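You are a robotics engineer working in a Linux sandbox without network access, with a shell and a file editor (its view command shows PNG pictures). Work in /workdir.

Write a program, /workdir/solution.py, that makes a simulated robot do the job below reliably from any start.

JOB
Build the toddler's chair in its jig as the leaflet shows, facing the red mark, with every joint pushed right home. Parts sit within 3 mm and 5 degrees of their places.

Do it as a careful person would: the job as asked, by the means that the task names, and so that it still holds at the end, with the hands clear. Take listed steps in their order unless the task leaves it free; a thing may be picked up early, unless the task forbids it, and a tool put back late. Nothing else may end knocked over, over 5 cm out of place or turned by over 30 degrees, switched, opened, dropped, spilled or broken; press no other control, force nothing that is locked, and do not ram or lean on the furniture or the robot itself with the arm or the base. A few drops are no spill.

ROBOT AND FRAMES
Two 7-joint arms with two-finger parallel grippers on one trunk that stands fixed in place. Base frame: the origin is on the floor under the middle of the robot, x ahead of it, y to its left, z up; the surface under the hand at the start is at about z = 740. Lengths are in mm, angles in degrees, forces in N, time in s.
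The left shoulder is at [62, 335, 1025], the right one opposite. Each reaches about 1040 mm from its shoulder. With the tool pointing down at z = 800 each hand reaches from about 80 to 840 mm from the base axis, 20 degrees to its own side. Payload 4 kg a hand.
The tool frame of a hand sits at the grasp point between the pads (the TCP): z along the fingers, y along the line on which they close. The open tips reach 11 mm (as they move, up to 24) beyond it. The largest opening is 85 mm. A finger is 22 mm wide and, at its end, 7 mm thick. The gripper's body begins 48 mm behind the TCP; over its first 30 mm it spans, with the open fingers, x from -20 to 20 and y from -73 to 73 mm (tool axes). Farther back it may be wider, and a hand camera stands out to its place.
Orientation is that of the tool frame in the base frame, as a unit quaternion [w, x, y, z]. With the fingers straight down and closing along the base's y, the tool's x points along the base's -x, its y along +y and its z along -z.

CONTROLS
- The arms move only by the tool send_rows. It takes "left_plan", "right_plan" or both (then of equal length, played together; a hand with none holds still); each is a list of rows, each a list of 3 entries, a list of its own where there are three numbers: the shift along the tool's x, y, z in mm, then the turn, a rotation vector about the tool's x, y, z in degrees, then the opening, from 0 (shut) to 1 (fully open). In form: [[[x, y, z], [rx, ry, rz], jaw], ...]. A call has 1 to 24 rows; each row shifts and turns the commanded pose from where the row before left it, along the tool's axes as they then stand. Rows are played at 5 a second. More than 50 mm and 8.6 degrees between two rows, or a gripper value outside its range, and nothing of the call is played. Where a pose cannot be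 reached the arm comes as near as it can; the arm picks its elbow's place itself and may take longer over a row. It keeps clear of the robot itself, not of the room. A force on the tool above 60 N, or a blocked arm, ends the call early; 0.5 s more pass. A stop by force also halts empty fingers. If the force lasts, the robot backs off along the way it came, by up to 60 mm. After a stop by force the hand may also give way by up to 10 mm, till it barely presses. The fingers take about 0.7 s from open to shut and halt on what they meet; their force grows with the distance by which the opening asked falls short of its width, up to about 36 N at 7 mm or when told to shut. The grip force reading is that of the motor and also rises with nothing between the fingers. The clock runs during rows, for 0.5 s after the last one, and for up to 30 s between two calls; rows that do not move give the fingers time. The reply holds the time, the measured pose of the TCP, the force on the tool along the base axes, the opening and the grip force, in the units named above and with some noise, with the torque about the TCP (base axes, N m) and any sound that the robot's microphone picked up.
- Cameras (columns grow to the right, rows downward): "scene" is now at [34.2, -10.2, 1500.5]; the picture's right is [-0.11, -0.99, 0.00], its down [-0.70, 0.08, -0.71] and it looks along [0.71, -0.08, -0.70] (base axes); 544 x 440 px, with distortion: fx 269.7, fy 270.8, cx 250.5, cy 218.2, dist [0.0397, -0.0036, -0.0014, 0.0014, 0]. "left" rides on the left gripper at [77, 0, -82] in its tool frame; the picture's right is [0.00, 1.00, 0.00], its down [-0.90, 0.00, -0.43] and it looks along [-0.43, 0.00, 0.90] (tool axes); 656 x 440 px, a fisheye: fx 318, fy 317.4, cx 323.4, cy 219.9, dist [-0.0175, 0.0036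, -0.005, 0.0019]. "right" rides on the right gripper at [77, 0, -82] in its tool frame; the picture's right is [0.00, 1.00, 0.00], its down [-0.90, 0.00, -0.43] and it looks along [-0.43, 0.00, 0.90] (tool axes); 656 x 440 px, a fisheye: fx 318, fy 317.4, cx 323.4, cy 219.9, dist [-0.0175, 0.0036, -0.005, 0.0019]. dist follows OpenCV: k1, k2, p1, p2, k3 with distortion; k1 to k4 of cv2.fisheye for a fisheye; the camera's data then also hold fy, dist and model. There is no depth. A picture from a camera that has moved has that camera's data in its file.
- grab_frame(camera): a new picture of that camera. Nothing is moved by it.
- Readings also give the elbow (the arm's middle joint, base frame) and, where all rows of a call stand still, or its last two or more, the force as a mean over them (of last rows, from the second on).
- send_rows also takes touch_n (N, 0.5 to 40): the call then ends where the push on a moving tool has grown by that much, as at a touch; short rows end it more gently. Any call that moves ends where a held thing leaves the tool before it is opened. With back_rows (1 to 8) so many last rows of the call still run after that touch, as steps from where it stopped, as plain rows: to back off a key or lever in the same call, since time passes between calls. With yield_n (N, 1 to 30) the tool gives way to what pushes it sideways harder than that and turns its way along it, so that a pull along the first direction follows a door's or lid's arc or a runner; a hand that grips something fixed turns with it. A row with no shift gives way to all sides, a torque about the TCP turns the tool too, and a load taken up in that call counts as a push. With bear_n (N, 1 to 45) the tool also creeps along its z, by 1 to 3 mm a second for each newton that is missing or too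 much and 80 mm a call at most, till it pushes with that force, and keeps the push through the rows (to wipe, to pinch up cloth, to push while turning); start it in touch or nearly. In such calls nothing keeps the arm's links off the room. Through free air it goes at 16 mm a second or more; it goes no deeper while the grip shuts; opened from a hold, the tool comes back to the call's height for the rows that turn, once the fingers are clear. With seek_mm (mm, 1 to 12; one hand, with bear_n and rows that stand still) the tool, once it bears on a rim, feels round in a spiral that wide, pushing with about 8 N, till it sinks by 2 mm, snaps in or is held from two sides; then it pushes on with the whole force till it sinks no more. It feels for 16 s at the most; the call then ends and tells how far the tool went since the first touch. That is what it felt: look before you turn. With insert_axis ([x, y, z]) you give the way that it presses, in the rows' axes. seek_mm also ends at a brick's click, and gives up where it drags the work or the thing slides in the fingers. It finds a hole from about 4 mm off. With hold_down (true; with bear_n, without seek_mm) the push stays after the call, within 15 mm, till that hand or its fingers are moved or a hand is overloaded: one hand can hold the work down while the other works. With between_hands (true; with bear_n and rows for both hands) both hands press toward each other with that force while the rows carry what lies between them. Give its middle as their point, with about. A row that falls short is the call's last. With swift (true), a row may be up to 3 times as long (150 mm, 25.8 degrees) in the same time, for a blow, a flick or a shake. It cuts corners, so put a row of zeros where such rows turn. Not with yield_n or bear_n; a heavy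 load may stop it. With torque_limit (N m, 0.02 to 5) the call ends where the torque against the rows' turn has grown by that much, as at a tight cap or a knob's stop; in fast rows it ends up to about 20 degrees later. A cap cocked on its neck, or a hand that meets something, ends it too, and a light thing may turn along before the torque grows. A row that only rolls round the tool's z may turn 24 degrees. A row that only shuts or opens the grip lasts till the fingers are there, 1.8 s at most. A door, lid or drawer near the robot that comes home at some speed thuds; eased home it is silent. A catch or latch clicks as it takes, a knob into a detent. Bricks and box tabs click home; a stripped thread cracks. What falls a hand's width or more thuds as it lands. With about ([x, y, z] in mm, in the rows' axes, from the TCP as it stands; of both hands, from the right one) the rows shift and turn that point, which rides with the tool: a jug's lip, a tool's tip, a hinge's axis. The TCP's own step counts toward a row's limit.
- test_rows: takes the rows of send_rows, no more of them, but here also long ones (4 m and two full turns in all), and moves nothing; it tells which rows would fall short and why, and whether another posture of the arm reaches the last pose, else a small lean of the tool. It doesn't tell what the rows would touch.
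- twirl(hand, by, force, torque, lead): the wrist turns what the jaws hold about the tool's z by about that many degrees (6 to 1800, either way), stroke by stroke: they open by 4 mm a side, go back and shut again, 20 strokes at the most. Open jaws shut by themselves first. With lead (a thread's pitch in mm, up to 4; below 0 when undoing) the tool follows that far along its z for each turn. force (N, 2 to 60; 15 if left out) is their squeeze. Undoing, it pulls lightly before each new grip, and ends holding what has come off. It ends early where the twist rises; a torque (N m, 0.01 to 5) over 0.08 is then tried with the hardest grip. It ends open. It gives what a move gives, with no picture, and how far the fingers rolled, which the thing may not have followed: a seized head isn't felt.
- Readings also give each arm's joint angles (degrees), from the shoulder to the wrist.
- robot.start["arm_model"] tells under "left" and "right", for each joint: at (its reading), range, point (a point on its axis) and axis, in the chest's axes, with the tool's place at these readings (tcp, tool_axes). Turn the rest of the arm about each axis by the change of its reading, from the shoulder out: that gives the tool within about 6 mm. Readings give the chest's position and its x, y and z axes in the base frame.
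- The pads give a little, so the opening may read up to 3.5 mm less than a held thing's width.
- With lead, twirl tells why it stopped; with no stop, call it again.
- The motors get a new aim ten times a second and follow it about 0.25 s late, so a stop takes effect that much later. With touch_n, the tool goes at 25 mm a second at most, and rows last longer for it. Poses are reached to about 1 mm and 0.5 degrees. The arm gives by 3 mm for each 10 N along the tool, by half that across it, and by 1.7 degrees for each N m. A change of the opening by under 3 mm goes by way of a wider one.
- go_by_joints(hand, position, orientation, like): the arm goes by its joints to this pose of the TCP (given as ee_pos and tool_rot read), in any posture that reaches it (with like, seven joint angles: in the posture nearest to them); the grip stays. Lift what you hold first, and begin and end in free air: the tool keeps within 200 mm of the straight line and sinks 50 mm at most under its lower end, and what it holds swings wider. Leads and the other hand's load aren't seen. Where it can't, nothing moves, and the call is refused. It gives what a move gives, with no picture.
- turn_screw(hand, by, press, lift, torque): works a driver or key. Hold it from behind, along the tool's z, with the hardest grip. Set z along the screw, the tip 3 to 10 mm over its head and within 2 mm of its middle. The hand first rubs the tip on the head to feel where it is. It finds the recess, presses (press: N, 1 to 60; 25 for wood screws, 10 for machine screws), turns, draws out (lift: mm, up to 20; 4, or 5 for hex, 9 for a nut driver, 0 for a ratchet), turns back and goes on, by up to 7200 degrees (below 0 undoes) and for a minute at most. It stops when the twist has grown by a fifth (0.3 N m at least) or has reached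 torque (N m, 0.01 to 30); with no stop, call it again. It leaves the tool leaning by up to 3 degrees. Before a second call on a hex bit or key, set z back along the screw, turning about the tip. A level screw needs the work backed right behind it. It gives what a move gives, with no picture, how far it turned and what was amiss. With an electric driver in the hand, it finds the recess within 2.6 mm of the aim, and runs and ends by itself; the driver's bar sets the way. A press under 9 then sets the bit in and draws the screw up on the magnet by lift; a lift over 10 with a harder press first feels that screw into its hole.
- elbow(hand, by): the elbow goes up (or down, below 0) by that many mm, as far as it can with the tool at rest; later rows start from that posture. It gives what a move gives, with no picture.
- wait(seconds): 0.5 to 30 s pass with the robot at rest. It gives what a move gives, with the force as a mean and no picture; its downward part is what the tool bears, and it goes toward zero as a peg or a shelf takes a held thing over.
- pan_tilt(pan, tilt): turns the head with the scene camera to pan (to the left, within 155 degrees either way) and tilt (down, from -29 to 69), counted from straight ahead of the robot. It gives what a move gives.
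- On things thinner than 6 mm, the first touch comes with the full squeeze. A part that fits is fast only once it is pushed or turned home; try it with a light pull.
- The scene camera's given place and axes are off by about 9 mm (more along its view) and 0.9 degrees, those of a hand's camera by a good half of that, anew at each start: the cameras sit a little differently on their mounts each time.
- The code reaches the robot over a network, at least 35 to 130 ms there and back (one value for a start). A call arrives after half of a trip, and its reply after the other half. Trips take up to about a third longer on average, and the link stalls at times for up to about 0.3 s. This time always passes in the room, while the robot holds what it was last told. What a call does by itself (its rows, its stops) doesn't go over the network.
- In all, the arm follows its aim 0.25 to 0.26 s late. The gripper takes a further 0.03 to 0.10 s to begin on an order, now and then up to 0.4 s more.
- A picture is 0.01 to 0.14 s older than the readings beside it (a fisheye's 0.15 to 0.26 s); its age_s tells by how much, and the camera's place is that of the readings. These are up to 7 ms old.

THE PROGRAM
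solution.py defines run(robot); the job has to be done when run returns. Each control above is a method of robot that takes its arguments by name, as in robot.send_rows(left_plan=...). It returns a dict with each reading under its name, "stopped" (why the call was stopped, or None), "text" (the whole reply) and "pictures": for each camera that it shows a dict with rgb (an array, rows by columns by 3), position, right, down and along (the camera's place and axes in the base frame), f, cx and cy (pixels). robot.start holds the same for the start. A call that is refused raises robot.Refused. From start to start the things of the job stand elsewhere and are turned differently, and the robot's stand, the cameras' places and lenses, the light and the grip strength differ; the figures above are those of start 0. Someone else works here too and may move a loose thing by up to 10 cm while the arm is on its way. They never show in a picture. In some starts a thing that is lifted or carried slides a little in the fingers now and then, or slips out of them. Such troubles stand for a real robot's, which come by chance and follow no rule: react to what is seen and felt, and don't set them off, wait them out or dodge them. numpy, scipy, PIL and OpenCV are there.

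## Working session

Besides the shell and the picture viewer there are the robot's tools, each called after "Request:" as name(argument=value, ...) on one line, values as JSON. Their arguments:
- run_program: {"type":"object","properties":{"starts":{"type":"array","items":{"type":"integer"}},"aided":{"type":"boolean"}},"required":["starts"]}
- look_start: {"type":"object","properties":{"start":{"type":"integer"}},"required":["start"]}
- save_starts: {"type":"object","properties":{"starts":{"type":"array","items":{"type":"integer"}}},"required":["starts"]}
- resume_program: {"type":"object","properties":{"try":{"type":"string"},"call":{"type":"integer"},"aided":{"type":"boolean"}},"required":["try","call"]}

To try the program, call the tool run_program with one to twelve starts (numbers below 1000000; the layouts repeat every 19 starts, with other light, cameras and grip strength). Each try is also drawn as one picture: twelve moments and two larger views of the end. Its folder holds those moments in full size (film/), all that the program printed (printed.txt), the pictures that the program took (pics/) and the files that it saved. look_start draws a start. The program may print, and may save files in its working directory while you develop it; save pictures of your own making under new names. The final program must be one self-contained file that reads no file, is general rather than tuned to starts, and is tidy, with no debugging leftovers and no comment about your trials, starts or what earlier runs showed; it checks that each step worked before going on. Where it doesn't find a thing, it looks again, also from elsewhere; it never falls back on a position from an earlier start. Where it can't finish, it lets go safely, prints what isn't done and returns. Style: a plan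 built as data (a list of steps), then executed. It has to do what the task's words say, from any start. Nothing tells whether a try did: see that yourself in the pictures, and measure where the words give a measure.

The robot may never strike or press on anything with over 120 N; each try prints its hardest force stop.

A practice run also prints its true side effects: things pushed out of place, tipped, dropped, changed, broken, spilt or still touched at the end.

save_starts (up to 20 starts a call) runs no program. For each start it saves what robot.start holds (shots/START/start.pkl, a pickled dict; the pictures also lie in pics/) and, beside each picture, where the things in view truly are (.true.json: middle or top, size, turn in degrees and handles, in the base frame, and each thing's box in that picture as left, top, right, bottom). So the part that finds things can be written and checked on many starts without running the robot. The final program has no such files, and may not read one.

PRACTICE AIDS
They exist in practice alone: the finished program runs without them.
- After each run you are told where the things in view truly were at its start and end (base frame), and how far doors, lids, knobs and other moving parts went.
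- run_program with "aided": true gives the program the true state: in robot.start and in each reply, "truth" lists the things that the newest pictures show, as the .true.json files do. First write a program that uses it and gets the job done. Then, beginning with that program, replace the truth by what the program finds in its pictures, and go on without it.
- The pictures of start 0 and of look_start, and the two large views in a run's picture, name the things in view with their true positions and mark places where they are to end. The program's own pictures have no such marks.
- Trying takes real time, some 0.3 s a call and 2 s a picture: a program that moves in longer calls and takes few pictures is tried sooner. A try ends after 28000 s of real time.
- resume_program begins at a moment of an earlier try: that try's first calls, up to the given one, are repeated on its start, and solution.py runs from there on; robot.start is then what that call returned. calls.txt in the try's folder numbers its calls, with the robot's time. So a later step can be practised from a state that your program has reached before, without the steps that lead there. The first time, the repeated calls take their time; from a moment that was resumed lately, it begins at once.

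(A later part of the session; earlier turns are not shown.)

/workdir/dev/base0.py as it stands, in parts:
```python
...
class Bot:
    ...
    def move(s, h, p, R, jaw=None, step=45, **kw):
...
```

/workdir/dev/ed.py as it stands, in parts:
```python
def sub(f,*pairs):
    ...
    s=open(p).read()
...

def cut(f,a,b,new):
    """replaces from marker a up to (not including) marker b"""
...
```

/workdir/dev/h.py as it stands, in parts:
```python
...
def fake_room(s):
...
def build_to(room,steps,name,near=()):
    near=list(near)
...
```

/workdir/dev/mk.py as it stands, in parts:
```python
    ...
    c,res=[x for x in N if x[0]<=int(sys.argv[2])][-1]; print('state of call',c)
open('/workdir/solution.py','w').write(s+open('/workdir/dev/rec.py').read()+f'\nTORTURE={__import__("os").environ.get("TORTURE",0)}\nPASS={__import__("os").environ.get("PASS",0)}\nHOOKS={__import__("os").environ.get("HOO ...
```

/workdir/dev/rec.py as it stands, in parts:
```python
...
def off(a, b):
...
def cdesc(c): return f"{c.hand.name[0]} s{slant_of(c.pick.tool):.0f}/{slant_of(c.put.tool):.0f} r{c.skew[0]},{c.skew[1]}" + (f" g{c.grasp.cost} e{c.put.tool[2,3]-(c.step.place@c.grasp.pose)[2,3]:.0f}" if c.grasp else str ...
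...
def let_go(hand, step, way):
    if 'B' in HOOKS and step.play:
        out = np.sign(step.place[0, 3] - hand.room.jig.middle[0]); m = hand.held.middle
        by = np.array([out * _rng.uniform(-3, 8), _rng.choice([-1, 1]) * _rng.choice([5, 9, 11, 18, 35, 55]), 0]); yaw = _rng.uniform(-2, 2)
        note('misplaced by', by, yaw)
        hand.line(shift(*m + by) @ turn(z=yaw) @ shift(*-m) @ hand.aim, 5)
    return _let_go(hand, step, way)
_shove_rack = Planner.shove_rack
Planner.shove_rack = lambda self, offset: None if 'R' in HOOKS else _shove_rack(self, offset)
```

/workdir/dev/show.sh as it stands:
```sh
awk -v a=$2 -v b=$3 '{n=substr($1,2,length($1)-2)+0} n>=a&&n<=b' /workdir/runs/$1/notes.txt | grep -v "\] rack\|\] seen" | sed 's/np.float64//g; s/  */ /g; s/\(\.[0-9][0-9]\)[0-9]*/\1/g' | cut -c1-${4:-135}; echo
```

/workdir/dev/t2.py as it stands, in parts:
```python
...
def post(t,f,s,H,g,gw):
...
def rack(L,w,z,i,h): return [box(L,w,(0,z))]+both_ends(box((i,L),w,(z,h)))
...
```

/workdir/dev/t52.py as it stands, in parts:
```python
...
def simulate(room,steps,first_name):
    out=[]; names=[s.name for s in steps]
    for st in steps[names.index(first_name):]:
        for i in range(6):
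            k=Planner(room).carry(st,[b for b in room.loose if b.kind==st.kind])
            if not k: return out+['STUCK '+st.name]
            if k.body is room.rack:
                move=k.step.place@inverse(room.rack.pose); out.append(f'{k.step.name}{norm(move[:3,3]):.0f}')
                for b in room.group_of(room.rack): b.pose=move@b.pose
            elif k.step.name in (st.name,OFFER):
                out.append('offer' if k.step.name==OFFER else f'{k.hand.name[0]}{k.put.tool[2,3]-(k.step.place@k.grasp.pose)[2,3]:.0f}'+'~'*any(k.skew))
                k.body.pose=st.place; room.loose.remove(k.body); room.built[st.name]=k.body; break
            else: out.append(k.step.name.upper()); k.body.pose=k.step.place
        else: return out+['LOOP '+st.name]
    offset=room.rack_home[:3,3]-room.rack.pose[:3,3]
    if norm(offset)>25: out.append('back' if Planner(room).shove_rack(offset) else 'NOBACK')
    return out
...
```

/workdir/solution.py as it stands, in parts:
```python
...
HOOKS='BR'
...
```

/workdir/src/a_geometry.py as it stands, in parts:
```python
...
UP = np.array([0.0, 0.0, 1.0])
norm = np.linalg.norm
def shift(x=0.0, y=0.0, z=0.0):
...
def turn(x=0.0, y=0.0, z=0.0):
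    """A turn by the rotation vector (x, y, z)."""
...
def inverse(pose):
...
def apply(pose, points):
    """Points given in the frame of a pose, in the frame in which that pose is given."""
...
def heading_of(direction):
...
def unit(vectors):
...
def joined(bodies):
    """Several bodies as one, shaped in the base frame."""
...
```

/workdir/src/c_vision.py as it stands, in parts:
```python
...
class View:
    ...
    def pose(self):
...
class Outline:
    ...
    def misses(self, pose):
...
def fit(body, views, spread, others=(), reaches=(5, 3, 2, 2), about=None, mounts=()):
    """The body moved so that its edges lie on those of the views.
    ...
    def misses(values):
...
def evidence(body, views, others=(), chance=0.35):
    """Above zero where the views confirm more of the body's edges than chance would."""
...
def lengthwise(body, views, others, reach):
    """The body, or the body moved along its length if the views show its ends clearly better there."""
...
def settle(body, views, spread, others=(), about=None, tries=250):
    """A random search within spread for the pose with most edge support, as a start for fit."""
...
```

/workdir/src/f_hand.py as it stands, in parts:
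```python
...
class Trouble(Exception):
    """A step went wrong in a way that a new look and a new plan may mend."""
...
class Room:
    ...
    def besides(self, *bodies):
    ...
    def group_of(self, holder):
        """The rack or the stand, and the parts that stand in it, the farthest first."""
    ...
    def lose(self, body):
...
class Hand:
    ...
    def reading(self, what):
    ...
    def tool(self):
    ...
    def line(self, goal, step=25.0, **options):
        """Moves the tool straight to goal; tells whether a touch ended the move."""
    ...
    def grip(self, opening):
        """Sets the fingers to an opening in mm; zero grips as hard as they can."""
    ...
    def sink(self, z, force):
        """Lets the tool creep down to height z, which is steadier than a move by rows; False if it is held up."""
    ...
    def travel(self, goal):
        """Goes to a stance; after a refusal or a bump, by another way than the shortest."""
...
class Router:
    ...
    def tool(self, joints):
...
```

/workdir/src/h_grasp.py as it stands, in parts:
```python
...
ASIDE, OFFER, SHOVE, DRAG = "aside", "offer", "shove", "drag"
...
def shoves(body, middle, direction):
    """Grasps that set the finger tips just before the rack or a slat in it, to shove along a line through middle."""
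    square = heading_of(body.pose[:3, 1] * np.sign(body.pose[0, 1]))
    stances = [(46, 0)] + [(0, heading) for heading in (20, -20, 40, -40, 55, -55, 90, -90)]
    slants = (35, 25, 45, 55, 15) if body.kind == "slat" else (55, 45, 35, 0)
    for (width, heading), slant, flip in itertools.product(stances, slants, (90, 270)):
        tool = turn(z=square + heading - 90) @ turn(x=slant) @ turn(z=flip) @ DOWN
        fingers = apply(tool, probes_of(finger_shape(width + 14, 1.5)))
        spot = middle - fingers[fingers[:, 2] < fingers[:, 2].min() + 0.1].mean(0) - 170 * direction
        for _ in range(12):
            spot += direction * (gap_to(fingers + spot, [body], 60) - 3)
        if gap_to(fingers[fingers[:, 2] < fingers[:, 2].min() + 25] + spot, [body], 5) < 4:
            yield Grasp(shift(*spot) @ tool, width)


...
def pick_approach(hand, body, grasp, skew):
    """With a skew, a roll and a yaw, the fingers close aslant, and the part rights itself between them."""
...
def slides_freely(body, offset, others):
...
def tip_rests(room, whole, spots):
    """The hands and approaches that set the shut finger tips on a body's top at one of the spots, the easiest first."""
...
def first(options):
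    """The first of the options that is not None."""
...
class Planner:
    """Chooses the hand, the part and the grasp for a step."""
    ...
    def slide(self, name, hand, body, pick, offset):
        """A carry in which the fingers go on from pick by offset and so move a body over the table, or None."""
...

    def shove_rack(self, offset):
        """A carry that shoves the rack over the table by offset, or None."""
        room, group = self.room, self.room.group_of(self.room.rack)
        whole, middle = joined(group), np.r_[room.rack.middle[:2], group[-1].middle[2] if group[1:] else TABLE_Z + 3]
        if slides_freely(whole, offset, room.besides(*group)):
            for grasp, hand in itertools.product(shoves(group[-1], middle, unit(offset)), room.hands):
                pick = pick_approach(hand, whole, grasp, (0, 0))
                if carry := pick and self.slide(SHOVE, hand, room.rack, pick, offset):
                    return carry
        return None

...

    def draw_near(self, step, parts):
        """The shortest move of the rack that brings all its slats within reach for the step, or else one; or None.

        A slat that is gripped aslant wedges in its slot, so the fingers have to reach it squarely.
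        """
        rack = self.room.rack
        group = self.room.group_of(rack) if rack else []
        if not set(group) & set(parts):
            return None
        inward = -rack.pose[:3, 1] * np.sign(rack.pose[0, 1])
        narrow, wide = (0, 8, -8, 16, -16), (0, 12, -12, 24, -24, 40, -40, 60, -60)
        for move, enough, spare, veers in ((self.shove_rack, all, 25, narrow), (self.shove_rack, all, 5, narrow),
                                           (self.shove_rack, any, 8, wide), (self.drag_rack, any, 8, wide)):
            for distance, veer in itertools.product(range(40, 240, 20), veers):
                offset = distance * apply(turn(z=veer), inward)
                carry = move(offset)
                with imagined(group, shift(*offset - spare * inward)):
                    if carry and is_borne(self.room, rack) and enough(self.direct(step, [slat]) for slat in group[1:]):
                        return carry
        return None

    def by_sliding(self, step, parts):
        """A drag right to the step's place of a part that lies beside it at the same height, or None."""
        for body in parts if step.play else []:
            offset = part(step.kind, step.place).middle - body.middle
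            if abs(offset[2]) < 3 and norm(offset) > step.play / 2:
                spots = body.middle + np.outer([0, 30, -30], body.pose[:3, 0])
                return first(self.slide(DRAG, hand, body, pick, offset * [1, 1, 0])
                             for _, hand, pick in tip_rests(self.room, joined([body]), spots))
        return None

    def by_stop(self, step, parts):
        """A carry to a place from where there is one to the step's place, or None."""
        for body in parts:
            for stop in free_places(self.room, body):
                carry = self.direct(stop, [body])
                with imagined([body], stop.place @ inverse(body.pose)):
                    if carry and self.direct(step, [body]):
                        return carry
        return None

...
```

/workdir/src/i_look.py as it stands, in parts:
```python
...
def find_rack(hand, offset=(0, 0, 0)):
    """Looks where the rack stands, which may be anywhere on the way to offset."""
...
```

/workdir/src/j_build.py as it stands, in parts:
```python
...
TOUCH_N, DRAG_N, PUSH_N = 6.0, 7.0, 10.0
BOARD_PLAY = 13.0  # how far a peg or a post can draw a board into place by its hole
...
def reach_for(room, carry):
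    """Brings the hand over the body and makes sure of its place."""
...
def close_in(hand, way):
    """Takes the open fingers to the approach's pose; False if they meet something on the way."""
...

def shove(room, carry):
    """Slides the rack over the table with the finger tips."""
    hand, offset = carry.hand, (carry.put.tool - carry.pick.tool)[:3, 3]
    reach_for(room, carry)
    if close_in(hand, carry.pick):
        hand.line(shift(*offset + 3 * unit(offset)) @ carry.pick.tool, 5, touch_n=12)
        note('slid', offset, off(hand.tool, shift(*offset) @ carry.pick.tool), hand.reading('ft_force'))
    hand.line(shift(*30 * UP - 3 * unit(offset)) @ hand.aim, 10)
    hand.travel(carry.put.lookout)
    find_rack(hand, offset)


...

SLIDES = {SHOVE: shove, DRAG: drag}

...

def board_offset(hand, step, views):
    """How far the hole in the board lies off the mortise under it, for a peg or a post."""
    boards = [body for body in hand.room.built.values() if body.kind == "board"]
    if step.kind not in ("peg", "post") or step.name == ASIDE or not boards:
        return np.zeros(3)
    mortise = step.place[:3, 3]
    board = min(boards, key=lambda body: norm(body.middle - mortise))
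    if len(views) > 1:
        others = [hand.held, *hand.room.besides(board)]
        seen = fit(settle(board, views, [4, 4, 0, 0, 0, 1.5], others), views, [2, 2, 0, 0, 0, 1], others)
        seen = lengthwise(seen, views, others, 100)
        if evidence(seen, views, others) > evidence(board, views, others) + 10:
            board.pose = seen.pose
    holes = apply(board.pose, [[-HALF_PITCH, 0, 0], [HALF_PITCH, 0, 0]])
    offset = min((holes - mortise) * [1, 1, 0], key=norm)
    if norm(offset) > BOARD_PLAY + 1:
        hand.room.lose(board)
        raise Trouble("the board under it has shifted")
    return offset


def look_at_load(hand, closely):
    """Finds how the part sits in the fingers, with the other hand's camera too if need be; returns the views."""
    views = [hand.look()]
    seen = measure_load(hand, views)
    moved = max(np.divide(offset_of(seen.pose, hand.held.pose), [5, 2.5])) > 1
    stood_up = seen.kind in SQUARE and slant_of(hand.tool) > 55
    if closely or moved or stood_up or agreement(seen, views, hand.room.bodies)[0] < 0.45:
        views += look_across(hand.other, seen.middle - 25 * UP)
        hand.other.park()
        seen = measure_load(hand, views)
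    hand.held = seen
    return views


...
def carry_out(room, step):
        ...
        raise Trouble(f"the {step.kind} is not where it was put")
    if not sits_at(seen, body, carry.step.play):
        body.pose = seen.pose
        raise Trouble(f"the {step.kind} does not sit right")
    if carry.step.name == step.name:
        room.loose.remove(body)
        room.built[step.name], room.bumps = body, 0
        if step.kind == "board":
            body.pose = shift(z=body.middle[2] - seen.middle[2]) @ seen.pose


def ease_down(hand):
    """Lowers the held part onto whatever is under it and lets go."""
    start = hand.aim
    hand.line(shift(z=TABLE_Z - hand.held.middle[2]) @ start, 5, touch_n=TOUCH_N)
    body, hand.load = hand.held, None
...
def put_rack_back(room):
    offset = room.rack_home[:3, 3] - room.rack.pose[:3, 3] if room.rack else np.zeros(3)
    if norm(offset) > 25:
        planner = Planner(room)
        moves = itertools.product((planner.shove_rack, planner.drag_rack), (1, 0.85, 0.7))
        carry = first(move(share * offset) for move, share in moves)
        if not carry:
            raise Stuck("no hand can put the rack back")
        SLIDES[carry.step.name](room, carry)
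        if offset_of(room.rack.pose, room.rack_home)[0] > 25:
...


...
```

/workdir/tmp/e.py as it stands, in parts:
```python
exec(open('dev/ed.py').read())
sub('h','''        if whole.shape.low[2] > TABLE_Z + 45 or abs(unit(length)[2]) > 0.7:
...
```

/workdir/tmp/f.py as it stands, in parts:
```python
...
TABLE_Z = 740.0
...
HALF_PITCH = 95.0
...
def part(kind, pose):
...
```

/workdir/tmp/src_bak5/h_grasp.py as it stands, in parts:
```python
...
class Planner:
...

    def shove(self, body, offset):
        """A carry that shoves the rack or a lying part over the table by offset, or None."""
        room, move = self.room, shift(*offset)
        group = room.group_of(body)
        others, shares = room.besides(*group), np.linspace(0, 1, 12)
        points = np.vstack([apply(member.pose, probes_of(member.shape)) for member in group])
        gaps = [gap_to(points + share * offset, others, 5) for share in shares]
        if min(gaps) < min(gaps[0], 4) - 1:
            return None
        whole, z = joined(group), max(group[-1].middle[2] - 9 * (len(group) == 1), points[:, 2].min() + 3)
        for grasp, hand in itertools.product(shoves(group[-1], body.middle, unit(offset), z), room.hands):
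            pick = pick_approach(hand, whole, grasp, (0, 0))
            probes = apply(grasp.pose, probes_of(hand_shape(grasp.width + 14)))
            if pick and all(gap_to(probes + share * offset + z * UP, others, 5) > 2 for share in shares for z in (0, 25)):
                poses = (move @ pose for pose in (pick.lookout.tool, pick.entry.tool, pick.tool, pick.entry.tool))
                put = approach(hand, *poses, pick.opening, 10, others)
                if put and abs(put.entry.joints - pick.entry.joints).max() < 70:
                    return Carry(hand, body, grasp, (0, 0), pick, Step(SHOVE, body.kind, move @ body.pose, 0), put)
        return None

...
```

```bash
cd /workdir && export OMP_NUM_THREADS=1 && python - <<'E'
exec(open('dev/ed.py').read())
cut('h','    def by_sliding(','    def by_stop(','''    def by_sliding(self, step, parts):
        """A shove right to the step's place of a part that lies in line with it, or None."""
        for body in parts if step.play else []:
            along, across, up = apply(inverse(body.pose), part(step.kind, step.place).middle) - body.shape.middle
            if abs(up) < 3 and abs(across) < step.play < 2 * abs(along):
                return self.shove(body, along * body.pose[:3, 0] * [1, 1, 0])
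        return None

''')
cut('h','    def shove_rack(','    def draw_near(','''    def shove(self, body, offset):
        """A carry that shoves the rack or a lying part by offset, or None."""
        room, group = self.room, self.room.group_of(body)
        whole, middle = joined(group), np.r_[body.middle[:2], TABLE_Z + 3 if group == [room.rack] else group[-1].middle[2]]
        if slides_freely(whole, offset, room.besides(*group)):
            for grasp, hand in itertools.product(shoves(group[-1], middle, unit(offset)), room.hands):
                pick = pick_approach(hand, whole, grasp, (0, 0))
                if carry := pick and self.slide(SHOVE, hand, body, pick, offset):
                    return carry
        return None

    def drag_rack(self, rack, offset):
        """A carry that drags the rack over the table by offset, or None."""
        room, group = self.room, self.room.group_of(rack)
        whole, spots = joined(group), rack.middle + np.outer([44, 22, 0], unit(offset))
        rests = tip_rests(room, whole, spots) if slides_freely(whole, offset, room.besides(*group)) else []
        return first(self.slide(DRAG, hand, rack, pick, offset) for _, hand, pick in rests)

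''')
sub('h','''((self.shove_rack, all, 25, narrow), (self.shove_rack, all, 5, narrow),
                                           (self.shove_rack, any, 8, wide), (self.drag_rack, any, 8, wide)):''',
'''((self.shove, all, 25, narrow), (self.shove, all, 5, narrow),
                                           (self.shove, any, 8, wide), (self.drag_rack, any, 8, wide)):''',
'carry = move(offset)','carry = move(rack, offset)',
'''    """Grasps that set the finger tips just before the rack or a slat in it, to shove along a line through middle."""
    square = heading_of(body.pose[:3, 1] * np.sign(body.pose[0, 1]))
    stances = [(46, 0)] + [(0, heading) for heading in (20, -20, 40, -40, 55, -55, 90, -90)]
    slants = (35, 25, 45, 55, 15) if body.kind == "slat" else (55, 45, 35, 0)
''','''    """Grasps that set the finger tips just before a body, to shove it along a line through middle."""
    square = heading_of(body.pose[:3, 1] * np.sign(body.pose[0, 1]))
    stances = [(46, 0)] + [(0, heading) for heading in (20, -20, 40, -40, 55, -55, 90, -90)]
    slants = (35, 25, 45, 55, 15) if body.kind == "slat" else (55, 45, 35, 0)
    if body.kind == "board":
        square, stances, slants = heading_of(direction), [(10, 0), (-14, 30), (-14, -30)], (20, 35, 0)
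''')
cut('j','def shove(room','SLIDES = ','''def end_slide(room, carry, gone):
    """Lifts the fingers off a body that they have slid about that far; it has to be looked for there."""
    hand, body = carry.hand, carry.body
    if body is not room.rack:
        body.pose = shift(*gone) @ body.pose
        room.lose(body)
    hand.line(shift(*30 * UP - 3 * unit(gone)) @ hand.aim, 10)
    if body is room.rack:
        hand.travel(carry.put.lookout)
        hand.grip(85)
        find_rack(hand, gone)


def shove(room, carry):
    """Pushes the rack or a lying part along with the finger tips."""
    hand, offset = carry.hand, (carry.put.tool - carry.pick.tool)[:3, 3]
    reach_for(room, carry)
    if close_in(hand, carry.pick):
        hand.line(shift(*offset + 3 * unit(offset)) @ carry.pick.tool, 5, touch_n=12 if carry.body is room.rack else 8)
        note('slid', offset, off(hand.tool, shift(*offset) @ carry.pick.tool), hand.reading('ft_force'))
    end_slide(room, carry, offset)


def drag(room, carry):
    """Presses the finger tips on a lying body and draws it along, for as long as they stay on it."""
    hand, offset = carry.hand, (carry.put.tool - carry.pick.tool)[:3, 3]
    reach_for(room, carry)
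    close_in(hand, carry.pick)
    floor, stages = carry.pick.tool[2, 3] - 11, int(norm(offset) / 30) + 1
    hand.sink(floor - 2, DRAG_N)
    for _ in range(stages):
        if hand.tool[2, 3] > floor and norm(hand.reading("ft_force")) < 3 * DRAG_N:
            hand.line(shift(*offset / stages) @ hand.aim, 5, bear_n=DRAG_N, insert_axis=(-hand.aim[2, :3]).tolist())
    room.misses.append(carry.pick.tool)
    end_slide(room, carry, (hand.aim - carry.pick.tool)[:3, 3] * [1, 1, 0])


''')
sub('j','''        moves = itertools.product((planner.shove_rack, planner.drag_rack), (1, 0.85, 0.7))
        carry = first(move(share * offset) for move, share in moves)''','''        moves = itertools.product((planner.shove, planner.drag_rack), (1, 0.85, 0.7))
        carry = first(move(room.rack, share * offset) for move, share in moves)''')
cut('j','def board_offset(','def look_at_load(','''def board_under(room, step):
    """The board through whose hole a peg or a post goes in this step, or None."""
    boards = [body for body in room.built.values() if body.kind == "board"]
    if step.kind not in ("peg", "post") or step.name == ASIDE:
        return None
    return min(boards, key=lambda body: norm(body.middle - step.place[:3, 3]), default=None)


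def hole_offset(board, step):
    holes = apply(board.pose, [[-HALF_PITCH, 0, 0], [HALF_PITCH, 0, 0]])
    return min((holes - step.place[:3, 3]) * [1, 1, 0], key=norm)


def board_offset(hand, step, views):
    """How far the hole in the board lies off the mortise under it, for a peg or a post."""
    board = board_under(hand.room, step)
    if board is None:
        return np.zeros(3)
    if len(views) > 1:
        others = [hand.held, *hand.room.besides(board)]
        seen = fit(settle(board, views, [4, 4, 0, 0, 0, 1.5], others), views, [2, 2, 0, 0, 0, 1], others)
        seen = lengthwise(seen, views, others, 100)
        if evidence(seen, views, others) > evidence(board, views, others) + 10:
            board.pose = seen.pose
    if norm(hole_offset(board, step)) > BOARD_PLAY + 1:
        hand.room.lose(board)
        raise Trouble("the board under it has shifted")
    return hole_offset(board, step)


''')
sub('j','''            body.pose = shift(z=body.middle[2] - seen.middle[2]) @ seen.pose
''','''            body.pose = shift(z=body.middle[2] - seen.middle[2]) @ seen.pose
        if board := board_under(room, step):
            # The part has drawn this end of the board into place.
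            x, y, _ = -hole_offset(board, step) @ board.pose[:3, :3]
            end = apply(inverse(board.pose), body.middle)[0]
            board.pose = board.pose @ shift(x, y / 2) @ turn(z=np.degrees(y / 2 / end))
''')
sub('/workdir/dev/rec.py','''_shove_rack = Planner.shove_rack
Planner.shove_rack = lambda self, offset: None if 'R' in HOOKS else _shove_rack(self, offset)''','''_shove = Planner.shove
Planner.shove = lambda self, body, offset: None if 'R' in HOOKS and body.kind == 'rack' else _shove(self, body, offset)
_still = still_to_do
def still_to_do(room): return [] if 'S' in HOOKS and 'right post' in room.built else _still(room)''')
sub('/workdir/dev/t52.py','shove_rack(offset)','shove(room.rack,offset)')
E
grep -n "def unit" -A3 src/a_geometry.py
cat > dev/t59.py <<'E'
exec(open('dev/h.py').read())
def note(*a,**k): pass
for s in map(int,sys.argv[1:]):
  for name in ('back board','front board'):
    for d in (-35,18):
        room,steps=fake_room(s); room.rack=[b for b in room.bodies if b.kind=='rack'][0]; st=build_to(room,steps,name)
        b=[b for b in room.loose if b.kind=='board'][0]; b.pose=shift(1,d)@st.place@turn(z=1); t=time.time()
        k=Planner(room).by_sliding(st,[b]); print(s,name,d,k and (cdesc(k),k.pick.opening,k.pick.tool[:3,3]-b.middle,k.pick.tool[:3,1],k.pick.tool[:3,2]),round(time.time()-t,1))
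E
python dev/t59.py 14 0 5 13 | sed 's/array//g'
```

```text
82:def unit(vectors):
83-    return vectors / (norm(vectors, axis=-1, keepdims=True) + 1e-12)
84-
85-
14 back board -35 ('r s20/20 r0,0[-0.59 35.01  0.  ]', 24.0, ([   2.39, -141.53,   26.33]), ([-1.  , -0.02,  0.  ]), ([-0.01,  0.34, -0.94])) 0.2
14 back board 18 ('l s20/20 r0,0[  0.3  -17.98   0.  ]', 24.0, ([ -2.39, 141.53,  26.33]), ([1.  , 0.02, 0.  ]), ([ 0.01, -0.34, -0.94])) 0.0
14 front board -35 ('r s20/20 r0,0[-0.59 35.01  0.  ]', 24.0, ([   2.39, -141.53,   26.33]), ([-1.  , -0.02,  0.  ]), ([-0.01,  0.34, -0.94])) 0.0
14 front board 18 ('l s20/20 r0,0[  0.3  -17.98   0.  ]', 24.0, ([ -2.39, 141.53,  26.33]), ([1.  , 0.02, 0.  ]), ([ 0.01, -0.34, -0.94])) 0.0
0 back board -35 ('r s20/20 r0,0[-0.62 35.01  0.  ]', 24.0, ([   2.49, -141.53,   26.33]), ([-1.  , -0.02,  0.  ]), ([-0.01,  0.34, -0.94])) 0.0
0 back board 18 ('l s20/20 r0,0[  0.32 -17.98   0.  ]', 24.0, ([ -2.49, 141.53,  26.33]), ([1.  , 0.02, 0.  ]), ([ 0.01, -0.34, -0.94])) 0.0
0 front board -35 ('r s20/20 r0,0[-0.62 35.01  0.  ]', 24.0, ([   2.49, -141.53,   26.33]), ([-1.  , -0.02,  0.  ]), ([-0.01,  0.34, -0.94])) 0.0
0 front board 18 ('l s20/20 r0,0[  0.32 -17.98   0.  ]', 24.0, ([ -2.49, 141.53,  26.33]), ([1.  , 0.02, 0.  ]), ([ 0.01, -0.34, -0.94])) 0.0
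5 back board -35 ('r s20/20 r0,0[-0.64 35.01  0.  ]', 24.0, ([   2.57, -141.53,   26.33]), ([-1.  , -0.02,  0.  ]), ([-0.01,  0.34, -0.94])) 0.0
5 back board 18 ('l s20/20 r0,0[  0.33 -17.98   0.  ]', 24.0, ([ -2.57, 141.53,  26.33]), ([1.  , 0.02, 0.  ]), ([ 0.01, -0.34, -0.94])) 0.0
5 front board -35 ('r s20/20 r0,0[-0.64 35.01  0.  ]', 24.0, ([   2.57, -141.53,   26.33]), ([-1.  , -0.02,  0.  ]), ([-0.01,  0.34, -0.94])) 0.0
5 front board 18 ('l s20/20 r0,0[  0.33 -17.98   0.  ]', 24.0, ([ -2.57, 141.53,  26.33]), ([1.  , 0.02, 0.  ]), ([ 0.01, -0.34, -0.94])) 0.0
13 back board -35 ('r s20/20 r0,0[-0.61 35.01  0.  ]', 24.0, ([   2.45, -141.53,   26.33]), ([-1.  , -0.02,  0.  ]), ([-0.01,  0.34, -0.94])) 0.0
13 back board 18 ('l s20/20 r0,0[  0.31 -17.98   0.  ]', 24.0, ([ -2.45, 141.53,  26.33]), ([1.  , 0.02, 0.  ]), ([ 0.01, -0.34, -0.94])) 0.0
13 front board -35 ('r s20/20 r0,0[-0.61 35.01  0.  ]', 24.0, ([   2.45, -141.53,   26.33]), ([-1.  , -0.02,  0.  ]), ([-0.01,  0.34, -0.94])) 0.0
13 front board 18 ('l s20/20 r0,0[  0.31 -17.98   0.  ]', 24.0, ([ -2.45, 141.53,  26.33]), ([1.  , 0.02, 0.  ]), ([ 0.01, -0.34, -0.94])) 0.0
```

```bash
cd /workdir && sed -i 's/_rng.choice(\[5, 9, 11, 18, 35, 55\])/_rng.choice([10, 16, 20, 28, 35, 42])/; s/out \* _rng.uniform(-3, 8)/out * _rng.uniform(-3, 4)/' dev/rec.py && HOOKS=BS python dev/mk.py && python dev/final.py tmp/final_v2.py
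```

```text
1844 123 whole, middle = joined(group), np.r_[body.middle[:2], TABLE_Z + 3 if group == [room.rack] else group[-1].middle[2]]
unused globals set()
shadow _sample_edges i
shadow fit i
shadow adopt i
shadow lines i
shadow arm_at i
shadow __init__ name
shadow remove name
shadow __init__ name
shadow line i
shadow detours i
shadow slide name
shadow measure_load i
shadow genexpr name
2693 lines 129775 bytes
```

Request:
run_program(starts=[79,81,82,83,89], aided=true)

```text
start 79: the program ran to its end; ended at 1152 s after 561 calls; force stops 0; side effects: none; picture: runs/039_start79/film.png
truly, at the start (base frame, mm): slotted leg middle [454.0, -16.0, 805.0], turned -77.0 degrees; slotted leg middle [493.0, -186.0, 805.0], turned -53.0 degrees; slotted leg middle [739.0, -332.0, 805.0], turned 33.0 degrees; slotted leg middle [474.0, -286.0, 805.0], turned 132.0 degrees; plain rail middle [585.0, -267.0, 757.0], turned -109.0 degrees; plain rail middle [487.0, -414.0, 757.0], turned -83.0 degrees; pinned rail middle [669.0, -269.0, 765.0], turned 101.0 degrees; pinned rail middle [692.0, -531.0, 765.0], turned -1.0 degrees; seat board middle [479.0, 312.0, 748.0], turned -89.0 degrees; seat board middle [575.0, 316.0, 748.0], turned -94.0 degrees; seat board middle [679.0, 365.0, 748.0], turned 101.0 degrees; seat board middle [785.0, 374.0, 748.0], turned 91.0 degrees; square peg middle [595.0, -430.0, 793.0], turned -90.0 degrees; square peg middle [650.0, -430.0, 793.0], turned -90.0 degrees; grooved post middle [725.0, -430.0, 844.0], turned -90.0 degrees; grooved post middle [790.0, -430.0, 844.0], turned 90.0 degrees
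truly, at the end (base frame, mm): slotted leg middle [725.0, 100.0, 823.0], turned -180.0 degrees; slotted leg middle [535.0, 100.0, 823.0], turned -90.0 degrees; slotted leg middle [725.0, -90.0, 823.0], turned 90.0 degrees; slotted leg middle [535.0, -90.0, 823.0], turned 0.0 degrees; plain rail middle [535.0, 5.0, 871.0], turned -90.0 degrees; pinned rail middle [630.0, 100.0, 879.0], turned -180.0 degrees; pinned rail middle [630.0, -90.0, 879.0], turned 0.0 degrees; seat board middle [725.0, 5.0, 896.0], turned -90.0 degrees; seat board middle [598.0, 5.0, 896.0], turned -90.0 degrees; seat board middle [661.0, 5.0, 896.0], turned 90.0 degrees; seat board middle [535.0, 5.0, 896.0], turned 90.0 degrees; square peg middle [535.0, 100.0, 881.0], turned -90.0 degrees; square peg middle [535.0, -90.0, 881.0], turned 0.0 degrees; grooved post middle [725.0, 100.0, 956.0], turned -90.0 degrees; grooved post middle [726.0, -90.0, 956.0], turned 90.0 degrees; ladder slat middle [822.0, -229.0, 767.0], turned -80.0 degrees
[335] TROUBLE back board: the board does not sit right 
[425] TROUBLE front board: the board does not sit right 
The chair is built.

start 81: the program ran to its end; ended at 1154 s after 563 calls; force stops 0; side effects: none; picture: runs/039_start81/film.png
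truly, at the start (base frame, mm): slotted leg middle [407.0, -149.0, 805.0], turned 77.0 degrees; slotted leg middle [620.0, -438.0, 805.0], turned -13.0 degrees; slotted leg middle [434.0, -424.0, 805.0], turned -176.0 degrees; slotted leg middle [412.0, -249.0, 805.0], turned -107.0 degrees; plain rail middle [468.0, -195.0, 757.0], turned -89.0 degrees; plain rail middle [542.0, -167.0, 757.0], turned -81.0 degrees; pinned rail middle [622.0, -139.0, 765.0], turned 83.0 degrees; pinned rail middle [745.0, 197.0, 765.0], turned 68.0 degrees; seat board middle [382.0, 388.0, 748.0], turned -92.0 degrees; seat board middle [460.0, 391.0, 748.0], turned -90.0 degrees; seat board middle [566.0, 428.0, 748.0], turned -83.0 degrees; seat board middle [680.0, 437.0, 748.0], turned -91.0 degrees; square peg middle [507.0, -334.0, 793.0], turned -93.0 degrees; square peg middle [562.0, -337.0, 793.0], turned -93.0 degrees; grooved post middle [637.0, -340.0, 844.0], turned -93.0 degrees; grooved post middle [702.0, -343.0, 844.0], turned 87.0 degrees
truly, at the end (base frame, mm): slotted leg middle [625.0, 200.0, 823.0], turned -180.0 degrees; slotted leg middle [435.0, 10.0, 823.0], turned 0.0 degrees; slotted leg middle [625.0, 10.0, 823.0], turned 90.0 degrees; slotted leg middle [435.0, 200.0, 823.0], turned -90.0 degrees; plain rail middle [435.0, 105.0, 871.0], turned -90.0 degrees; pinned rail middle [530.0, 10.0, 879.0], turned 180.0 degrees; pinned rail middle [530.0, 200.0, 879.0], turned 0.0 degrees; seat board middle [435.0, 105.0, 896.0], turned -90.0 degrees; seat board middle [625.0, 106.0, 896.0], turned -90.0 degrees; seat board middle [562.0, 105.0, 896.0], turned -90.0 degrees; seat board middle [499.0, 105.0, 896.0], turned -90.0 degrees; square peg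 middle [435.0, 200.0, 881.0], turned 0.0 degrees; square peg middle [435.0, 10.0, 881.0], turned 1.0 degrees; grooved post middle [625.0, 200.0, 956.0], turned -90.0 degrees; grooved post middle [625.0, 10.0, 956.0], turned 91.0 degrees; ladder slat middle [722.0, -171.0, 767.0], turned -77.0 degrees
[348] TROUBLE back board: the board does not sit right 
[434] TROUBLE front board: the board does not sit right 
The chair is built.

start 82: the program ran to its end; ended at 1182 s after 582 calls; force stops 0; side effects: none; picture: runs/039_start82/film.png
truly, at the start (base frame, mm): slotted leg middle [410.0, -168.0, 805.0], turned -150.0 degrees; slotted leg middle [679.0, -263.0, 805.0], turned 159.0 degrees; slotted leg middle [749.0, -539.0, 805.0], turned -23.0 degrees; slotted leg middle [437.0, -285.0, 805.0], turned -114.0 degrees; plain rail middle [507.0, -290.0, 757.0], turned -88.0 degrees; plain rail middle [615.0, -303.0, 757.0], turned -97.0 degrees; pinned rail middle [774.0, 7.0, 765.0], turned 88.0 degrees; pinned rail middle [971.0, -329.0, 765.0], turned 44.0 degrees; seat board middle [459.0, 308.0, 748.0], turned -95.0 degrees; seat board middle [554.0, 255.0, 748.0], turned -89.0 degrees; seat board middle [638.0, 256.0, 748.0], turned -89.0 degrees; seat board middle [725.0, 236.0, 748.0], turned -90.0 degrees; square peg middle [480.0, -504.0, 793.0], turned -77.0 degrees; square peg middle [534.0, -492.0, 793.0], turned -77.0 degrees; grooved post middle [607.0, -474.0, 844.0], turned -77.0 degrees; grooved post middle [670.0, -460.0, 844.0], turned 103.0 degrees
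truly, at the end (base frame, mm): slotted leg middle [675.0, -140.0, 823.0], turned 90.0 degrees; slotted leg middle [675.0, 50.0, 823.0], turned -179.0 degrees; slotted leg middle [485.0, -140.0, 823.0], turned 0.0 degrees; slotted leg middle [485.0, 50.0, 823.0], turned -90.0 degrees; plain rail middle [485.0, -45.0, 871.0], turned -90.0 degrees; pinned rail middle [580.0, 50.0, 879.0], turned 0.0 degrees; pinned rail middle [580.0, -140.0, 879.0], turned 0.0 degrees; seat board middle [675.0, -44.0, 896.0], turned -90.0 degrees; seat board middle [548.0, -45.0, 896.0], turned -90.0 degrees; seat board middle [612.0, -45.0, 896.0], turned -90.0 degrees; seat board middle [485.0, -45.0, 896.0], turned -90.0 degrees; square peg middle [485.0, 50.0, 881.0], turned -1.0 degrees; square peg middle [485.0, -140.0, 881.0], turned 0.0 degrees; grooved post middle [675.0, 50.0, 956.0], turned -90.0 degrees; grooved post middle [675.0, -139.0, 956.0], turned 90.0 degrees; ladder slat middle [736.0, -315.0, 767.0], turned -90.0 degrees
[344] TROUBLE back board: the board does not sit right 
[430] TROUBLE front board: the board does not sit right 
The chair is built.

start 83: the program ran to its end; ended at 1273 s after 634 calls; force stops 0; side effects: none; picture: runs/039_start83/film.png
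truly, at the start (base frame, mm): slotted leg middle [398.0, -139.0, 805.0], turned -29.0 degrees; slotted leg middle [361.0, 27.0, 805.0], turned -44.0 degrees; slotted leg middle [401.0, -226.0, 805.0], turned 28.0 degrees; slotted leg middle [459.0, -432.0, 805.0], turned -56.0 degrees; plain rail middle [459.0, -173.0, 757.0], turned -87.0 degrees; plain rail middle [572.0, -178.0, 757.0], turned -94.0 degrees; pinned rail middle [616.0, -185.0, 765.0], turned 86.0 degrees; pinned rail middle [851.0, -88.0, 765.0], turned -88.0 degrees; seat board middle [390.0, 403.0, 748.0], turned -92.0 degrees; seat board middle [507.0, 469.0, 748.0], turned -89.0 degrees; seat board middle [584.0, 395.0, 748.0], turned -89.0 degrees; seat board middle [669.0, 384.0, 748.0], turned -90.0 degrees; square peg middle [495.0, -330.0, 793.0], turned -90.0 degrees; square peg middle [550.0, -330.0, 793.0], turned -90.0 degrees; grooved post middle [625.0, -330.0, 844.0], turned -90.0 degrees; grooved post middle [690.0, -330.0, 844.0], turned 90.0 degrees
truly, at the end (base frame, mm): slotted leg middle [625.0, 10.0, 823.0], turned 90.0 degrees; slotted leg middle [625.0, 200.0, 823.0], turned 180.0 degrees; slotted leg middle [435.0, 10.0, 823.0], turned 0.0 degrees; slotted leg middle [435.0, 200.0, 823.0], turned -91.0 degrees; plain rail middle [435.0, 105.0, 871.0], turned -90.0 degrees; pinned rail middle [530.0, 200.0, 879.0], turned 180.0 degrees; pinned rail middle [530.0, 10.0, 879.0], turned 0.0 degrees; seat board middle [499.0, 105.0, 896.0], turned -90.0 degrees; seat board middle [625.0, 106.0, 896.0], turned -90.0 degrees; seat board middle [436.0, 105.0, 896.0], turned -90.0 degrees; seat board middle [562.0, 105.0, 896.0], turned -90.0 degrees; square peg middle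 [435.0, 200.0, 881.0], turned -90.0 degrees; square peg middle [435.0, 10.0, 881.0], turned -1.0 degrees; grooved post middle [625.0, 200.0, 956.0], turned -89.0 degrees; grooved post middle [625.0, 10.0, 956.0], turned 90.0 degrees; ladder slat middle [677.0, -135.0, 767.0], turned -90.0 degrees
[363] TROUBLE front board: the board does not sit right 
[492] TROUBLE left post: the board under it has shifted 
[606] TROUBLE right post: the parts do not lie as they were last seen 
The chair is built.

start 89: the program ran to its end; ended at 1744 s after 825 calls; force stops 1, the hardest at 61 N; side effects: tc stand tipped; picture: runs/039_start89/film.png
truly, at the start (base frame, mm): slotted leg middle [422.0, -116.0, 805.0], turned 88.0 degrees; slotted leg middle [404.0, -30.0, 805.0], turned 10.0 degrees; slotted leg middle [749.0, -421.0, 805.0], turned 15.0 degrees; slotted leg middle [443.0, -332.0, 805.0], turned 89.0 degrees; plain rail middle [471.0, -191.0, 757.0], turned -91.0 degrees; plain rail middle [559.0, -121.0, 757.0], turned 87.0 degrees; pinned rail middle [609.0, -168.0, 765.0], turned -95.0 degrees; pinned rail middle [673.0, -167.0, 765.0], turned -76.0 degrees; seat board middle [441.0, 440.0, 748.0], turned -89.0 degrees; seat board middle [523.0, 435.0, 748.0], turned -88.0 degrees; seat board middle [629.0, 449.0, 748.0], turned -83.0 degrees; seat board middle [723.0, 405.0, 748.0], turned -89.0 degrees; square peg middle [600.0, -346.0, 793.0], turned -89.0 degrees; square peg middle [655.0, -344.0, 793.0], turned -89.0 degrees; grooved post middle [730.0, -342.0, 844.0], turned -89.0 degrees; grooved post middle [795.0, -341.0, 844.0], turned 91.0 degrees
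truly, at the end (base frame, mm): slotted leg middle [675.0, 10.0, 823.0], turned 90.0 degrees; slotted leg middle [675.0, 200.0, 823.0], turned -180.0 degrees; slotted leg middle [485.0, 10.0, 823.0], turned 1.0 degrees; slotted leg middle [485.0, 200.0, 823.0], turned -90.0 degrees; plain rail middle [485.0, 105.0, 871.0], turned 90.0 degrees; pinned rail middle [580.0, 200.0, 879.0], turned 0.0 degrees; pinned rail middle [580.0, 10.0, 879.0], turned 0.0 degrees; seat board middle [490.0, 111.0, 896.0], turned -90.0 degrees; seat board middle [679.0, 117.0, 896.0], turned -91.0 degrees; seat board middle [549.0, 104.0, 896.0], turned -90.0 degrees; seat board middle [611.0, 105.0, 896.0], turned -90.0 degrees; square peg middle [1003.0, 68.0, 746.0], turned -42.0 degrees; square peg middle [693.0, -31.0, 899.0], turned -67.0 degrees; grooved post middle [741.0, -50.0, 826.0], turned -70.0 degrees; grooved post middle [747.0, -78.0, 767.0], turned 108.0 degrees; ladder slat middle [861.0, -56.0, 767.0], turned -108.0 degrees
[349] TROUBLE back board: the board does not sit right 
[532] TROUBLE left peg: the peg does not go into its place 
[556] TROUBLE left peg: the peg slipped out of the fingers thud
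[604] TROUBLE left peg: a peg is nowhere to be seen 
[651] TROUBLE left peg: stopped (right hand): the force on the tool passed its limit at 61 N (the readings are from after the stop); the commanded pose is now the measured one 
[673] TROUBLE back board: the parts do not lie as they were last seen 
[742] TROUBLE back board: a post is nowhere to be seen 
[760] TROUBLE left peg: no hand can bring a peg to its place 
[823] TROUBLE left peg: a post is nowhere to be seen 
Not done: left peg, right peg, left post, right post, lowest slat, middle slat, highest slat, top rail, putting the rack back, looking the chair over.
```

```bash
cd /workdir && export OMP_NUM_THREADS=1 && grep -h "misplaced\|slid\|FOUND board\|\] aside" runs/039_start{79,81,82,83}/notes.txt | sed 's/  */ /g' | cut -c1-130; sh dev/show.sh 039_start89 349 680 150
```

```text
[306] misplaced by [ 1.3 28. 0. ] 1.3734560702648775
[342] slid [ 0.5 -27.9 0. ] [ 0.1 0.6 3.3 -0. 0. -0. ] [-0.4 4.7 5.2]
[357] FOUND board [726. 18.1 895.5] [-0.4 13.7 -0.5] lean 180 [0.71, 1190.11] true [ 0. -0.1 0.5] tilt 0
[365] slid [ 0.2 -13. 0. ] [ 1. -2.8 -0.9 -0.1 0.2 -0.1] [-0.8 0.5 -0.5]
[380] FOUND board [725.6 4.4 895.6] [-0.5 0.9 0.1] lean 180 [0.66, 1260.86] true [ 0.4 -0.4 0.4] tilt 0
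[395] misplaced by [ 1.2 20. 0. ] -1.2961027350894043
[433] slid [ -0.3 -21.6 0. ] [ 1.2 -2. 2.8 0.3 -0. 0.1] [-0.7 4.3 5.6]
[445] FOUND board [535.5 16.1 895.1] [ 0. 11.1 -1.6] lean 0 [0.74, 751.22] true [0.5 0.9 0.9] tilt 0
[458] aside [ 2.2 11. 0. ]
[543] aside [2.2 0. 0. ]
[317] misplaced by [-2.3 42. 0. ] -1.8622379960283197
[368] misplaced by [-2.4 10. 0. ] -1.5867058742634832
[412] misplaced by [-0.4 20. 0. ] -1.2682235182274098
[441] slid [ -0.5 -19.7 0. ] [-1. -3. -0.5 0.3 -0.1 -0.1] [-0.3 0.4 -0.1]
[450] FOUND board [434.3 104.1 896. ] [-0.3 -0.1 0.5] lean 0 [0.68, 543.67] true [-0.3 -0.1 0. ] tilt 0
[463] aside [ 1.4 -1.2 0. ]
[488] aside [-3.6 0. 0. ]
[522] aside [ 0.9 10.4 0. ]
[314] misplaced by [ 1.6 -28. 0. ] 0.4561792235769868
[352] slid [-0.2 28.1 0. ] [ 0.8 -11.4 3.9 -0.2 -0. -0. ] [ 0.3 -2.9 3.4]
[367] FOUND board [676.9 -68.8 895.8] [ 0. -24.5 -0.2] lean 0 [0.72, 1206.77] true [ 1.1 -0.2 0.2] tilt 0
[375] slid [-0.2 24.3 0. ] [-0.2 2.7 0.1 -0.3 -0.1 0.1] [ 0.9 0. -0.2]
[390] FOUND board [676.7 -44. 896.1] [-0.4 0. 0.3] lean 0 [0.71, 1204.14] true [ 0.3 -1. -0.1] tilt 0
[405] misplaced by [-3. 28. 0.] -0.9269398239913951
[437] slid [ -0.5 -28.5 0. ] [ 0.3 2.5 3.3 -0.1 -0.1 -0.1] [0.6 2.7 3.7]
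[449] FOUND board [482.5 -31.7 895.6] [ 1.2 14.4 -0.3] lean 0 [0.73, 853.13] true [ 0.5 -0.3 0.4] tilt 0
[457] slid [ -0.1 -12.8 0. ] [ 0.1 -2.6 2.1 0.1 -0.2 0.2] [1.1 2.5 4.6]
[469] FOUND board [482.5 -41.5 895.3] [-0.1 4.6 -0.3] lean 0 [0.74, 867.87] true [ 0.5 -0.5 0.7] tilt 0
[482] aside [-1.6 3. 0. ]
[511] aside [-2.4 0. 0. ]
[568] aside [3. 0. 0.]
[315] misplaced by [ 2. 35. 0.] -1.936085610449743
[342] misplaced by [ -3.5 -16. 0. ] -1.6232341499336642
[371] slid [-0.1 20.6 0. ] [-0.4 2.1 -0.3 -0.2 -0.3 -0.1] [ 0.3 -0.6 0.5]
[383] FOUND board [435.6 105.4 895.2] [-0.9 -0.6 -0. ] lean 0 [0.72, 743.59] true [ 0.4 -0.4 0.8] tilt 0
[454] aside [3.6 1. 0. ]
[460] aside [3.6 1. 0. ]
[466] aside [3.6 1. 0. ]
[472] aside [3.6 1. 0. ]
[478] aside [3.6 1. 0. ]
[524] FOUND board [626.5 140.5 895.9] [-0. 1. 0.5] lean 0 [0.7, 1108.77] true [ 0.5 -0.5 0.1] tilt 0
[531] slid [ -1. -35.2 0. ] [ 0.7 1.4 3.1 0.1 -0.1 0.1] [-1.6 1.9 3.6]
[546] FOUND board [626.5 118.2 895.5] [ 1. 13.6 -0.4] lean 180 [0.66, 1173.99] true [ 0.5 -0.2 0.5] tilt 0
[554] slid [ -0.3 -12.9 0. ] [-0. -3.6 0.1 0. -0. 0.1] [-0.9 0.6 -0.3]
[569] FOUND board [625.7 103.7 895.6] [-0.1 -0.5 0.1] lean 180 [0.64, 1262.29] true [0.3 0.3 0.4] tilt 0
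[590] aside [ 3.8 -1.7 0. ]
[349] LENGTHWISE board 20.25 92.38 -10.04
[349] placed [ -0.4 -20.7 0.2 -0.1 -0.4 -2. ] [0.53, 0.53] true [ -0.7 -20.4 0.6] tilt 0
[349] TROUBLE back board: the board does not sit right 
[349] == shove [674.3 84.7 895.6] r s20/20 r0,0[ 0.7 20.6 0. ]
[357] slid [ 0.7 20.6 0. ] [ 0.5 3.8 1.3 -0.1 -0.1 0.2] [-0.1 -0.7 2.6]
[358] == search board [675.1 105.6 895.6]
[372] FOUND board [674.4 105.2 895.6] [-0.7 -0.5 -0. ] lean 0 [0.68, 1208.18] true [ 0.6 -0.2 0.4] tilt 0
[372] == front board [440.9 440.7 748. ] l s0/0 r0,0 g0 e13
[384] held 55.8 [ 0.2 0.1 -1. 0.1 -0. 0.1] [0.7, 0.71, 0.71, 0.7] true [-0.3 -0.7 1.4] tilt 0
[387] in True [ 0.5 -0.4 12.9 -0.2 -0.1 -0.2] 13.0 (0, 0)
[387] misplaced by [ 2.6 10. 0. ] 0.14
[394] placed [ 3.6 5.7 -1.3 0.5 0.4 0.2] [0.06, 0.72] true [4.3 8.7 0.6] tilt 0
[397] placed [ 3.6 4.8 -1.2 0.8 1.3 0.3] [0.52, 0.63] true [4.3 8.7 0.6] tilt 0
[400] placed [3.5 8.5 0.1 0. 2.1 0.2] [0.47, 0.63] true [4.3 8.7 0.6] tilt 0
[404] pushed 0 [ 0.3 -0. 0.3]
[409] placed [ 3.4 6.1 -1.4 0.4 -0.2 0.2] [0.06, 0.74] true [4.3 8.7 0.6] tilt 0
[412] placed [ 3.2 4.6 -0.9 1. 1.6 0.2] [0.5, 0.58] true [4.3 8.7 0.6] tilt 0
[415] placed [3.3 8.4 0.7 0.1 2.2 0.2] [0.44, 0.6] true [4.3 8.7 0.6] tilt 0
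[415] == left peg [ 600.5 -345.7 793. ] r s0/0 r0,0 g1 e18
[428] held 11.9 [ 0.2 -0.1 0. 0. -0.2 0. ] [0.65, 0.65, 0.65, 0.65] true [-0.1 -0.1 -0. ] tilt 1
[429] aside [3. 8.4 0. ]
[433] in False [ 0.3 -0.2 50.5 0.1 -0.1 -0.2] 17.8 (0, 0)
[435] aside [3. 8.4 0. ]
[439] in False [ 0.2 -0.5 50.6 0.1 -0.1 -0.2] 17.8 (1.2, 0)
[441] aside [3. 8.4 0. ]
[445] in False [ 0.1 -0.1 50.5 0.1 -0.1 -0.2] 17.8 (-1.2, 0)
[447] aside [3. 8.4 0. ]
[451] in False [ 0. 0.1 50.5 0.1 -0.1 -0.2] 17.8 (0, 1.2)
[453] aside [3. 8.4 0. ]
[457] in False [ 0.3 -0.1 50.3 0.1 -0.1 -0.2] 17.8 (0, -1.2)
[461] held 11.9 [-0.1 0.1 0. 0.1 0.1 0. ] [0.63, 0.63, 0.64, 0.63] true [-0.4 -0.3 -0. ] tilt 0
[466] held 11.9 [-0.1 0.1 -0.2 -0. 0.1 -0. ] [0.53, 0.49, 0.54, 0.54, 0.61] true [-0.3 0.5 0.1] tilt 0
[467] aside [3. 8.4 0. ]
[471] in False [-0.4 -0.1 50.4 0.1 0. -0.2] 17.8 (0, 0)
[473] aside [3. 8.4 0. ]
[477] in False [-0.1 -0.1 50.1 0.1 0. -0.2] 17.8 (1.3, 1.3)
[479] aside [3. 8.4 0. ]
[483] in False [-0.3 -0. 50.3 0.1 0. -0.2] 17.8 (-1.3, -1.3)
[485] aside [3. 8.4 0. ]
[489] in False [-0.2 -0.2 50.4 0.1 0. -0.2] 17.8 (1.3, -1.3)
[491] aside [3. 8.4 0. ]
[495] in False [ 0.1 -0.1 50.2 0.1 0. -0.2] 17.8 (-1.3, 1.3)
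[499] held 11.9 [-0.1 0.2 0.2 0.1 0.1 0. ] [0.55, 0.54, 0.56, 0.57] true [ 0. -0.2 0.6] tilt 0
[503] held 11.9 [-0. 0.2 0.2 0. 0. -0. ] [0.55, 0.49, 0.53, 0.54, 0.63] true [ 0. -0.4 0.6] tilt 0
[504] aside [3.5 8.8 0. ]
[508] in False [ 0.6 -0.3 50.4 0.1 0. -0.3] 17.8 (0, 0)
[510] aside [3.5 8.8 0. ]
[514] in False [ 0.3 0.4 50.3 0.1 0. -0.3] 17.8 (2.6, 0)
[516] aside [3.5 8.8 0. ]
[520] in False [ 0. -0.2 50.3 -0. 0. -0.3] 17.8 (-2.6, 0)
[522] aside [3.5 8.8 0. ]
[526] in False [ 0.2 -0.2 50.5 0.1 0. -0.3] 17.8 (0, 2.6)
[528] aside [3.5 8.8 0. ]
[531] in False [ 0.2 0.2 50.6 0.1 0. -0.3] 17.8 (0, -2.6)
[532] TROUBLE left peg: the peg does not go into its place 
[536] held 11.9 [-0.1 0.2 -0. -0. 0.1 -0. ] [0.64, 0.63, 0.63, 0.63] true [-0.2 -0.3 -0.1] tilt 0
[543] in True [-0.5 0.3 -0.2 -0.3 0. -0.2] 0.0 (0, 0)
[545] == left peg [ 600.5 -345.7 793. ] r s0/0 r0,0 g1 e18
[556] TROUBLE left peg: the peg slipped out of the fingers thud
[556] == search peg [565.6 94.3 930.3]
[567] NOT THERE post [ 795.3 -340.5 844.5] [0.06, 222.43]
[567] NOT THERE post [ 730.3 -342.4 844.5] [0.04, 225.8]
[567] NOT THERE peg [ 655.5 -344.2 793. ] [0.06, 65.95]
[604] NOT THERE board [674.4 105.2 895.6] [0.21, 2329.72]
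[604] TROUBLE left peg: a peg is nowhere to be seen 
[604] == search peg [565.6 94.3 930.3]
[620] FOUND peg [644.1 57. 894.5] [ 78.5 -37.3 -35.8] lean 89 [0.51, 223.4] true [ 55.9 -87. 2.5] tilt 104
[620] NOT THERE board [674.4 105.2 895.6] [0.13, 1166.91]
[620] FOUND board [679.5 120.8 894.9] [ 5.1 15.6 -0.7] lean 0 [0.62, 1089.65] true [-0.5 0.2 1.1] tilt 0
[651] TROUBLE left peg: stopped (right hand): the force on the tool passed its limit at 61 N (the readings are from after the stop); the commanded pos
[651] == search post [ 795.3 -340.5 844.5]
[667] FOUND post [769.7 -39.9 817.1] [-25.6 300.6 -27.4] lean 84 [0.15, 753.68] true [-28.7 -10.1 8.9] tilt 97
[667] FOUND post [776.5 -69.3 764.8] [ 46.2 273.1 -79.7] lean 83 [0.62, 614.09] true [-29.5 -8.7 2.2] tilt 96
[667] FOUND peg [1002.3 67.5 746. ] [346.8 411.6 -47. ] lean 90 [0.71, 184.78] true [0.7 0.5 0. ] tilt 90
[667] == shove [679.5 120.8 894.9] l s20/20 r0,0[ -0.3 -15.5 0. ]
[673] NOT THERE post [769.7 -39.9 817.1] ((0.08), (109.77))
[673] TROUBLE back board: the parts do not lie as they were last seen 
[673] == search post [769.7 -39.9 817.1]
```

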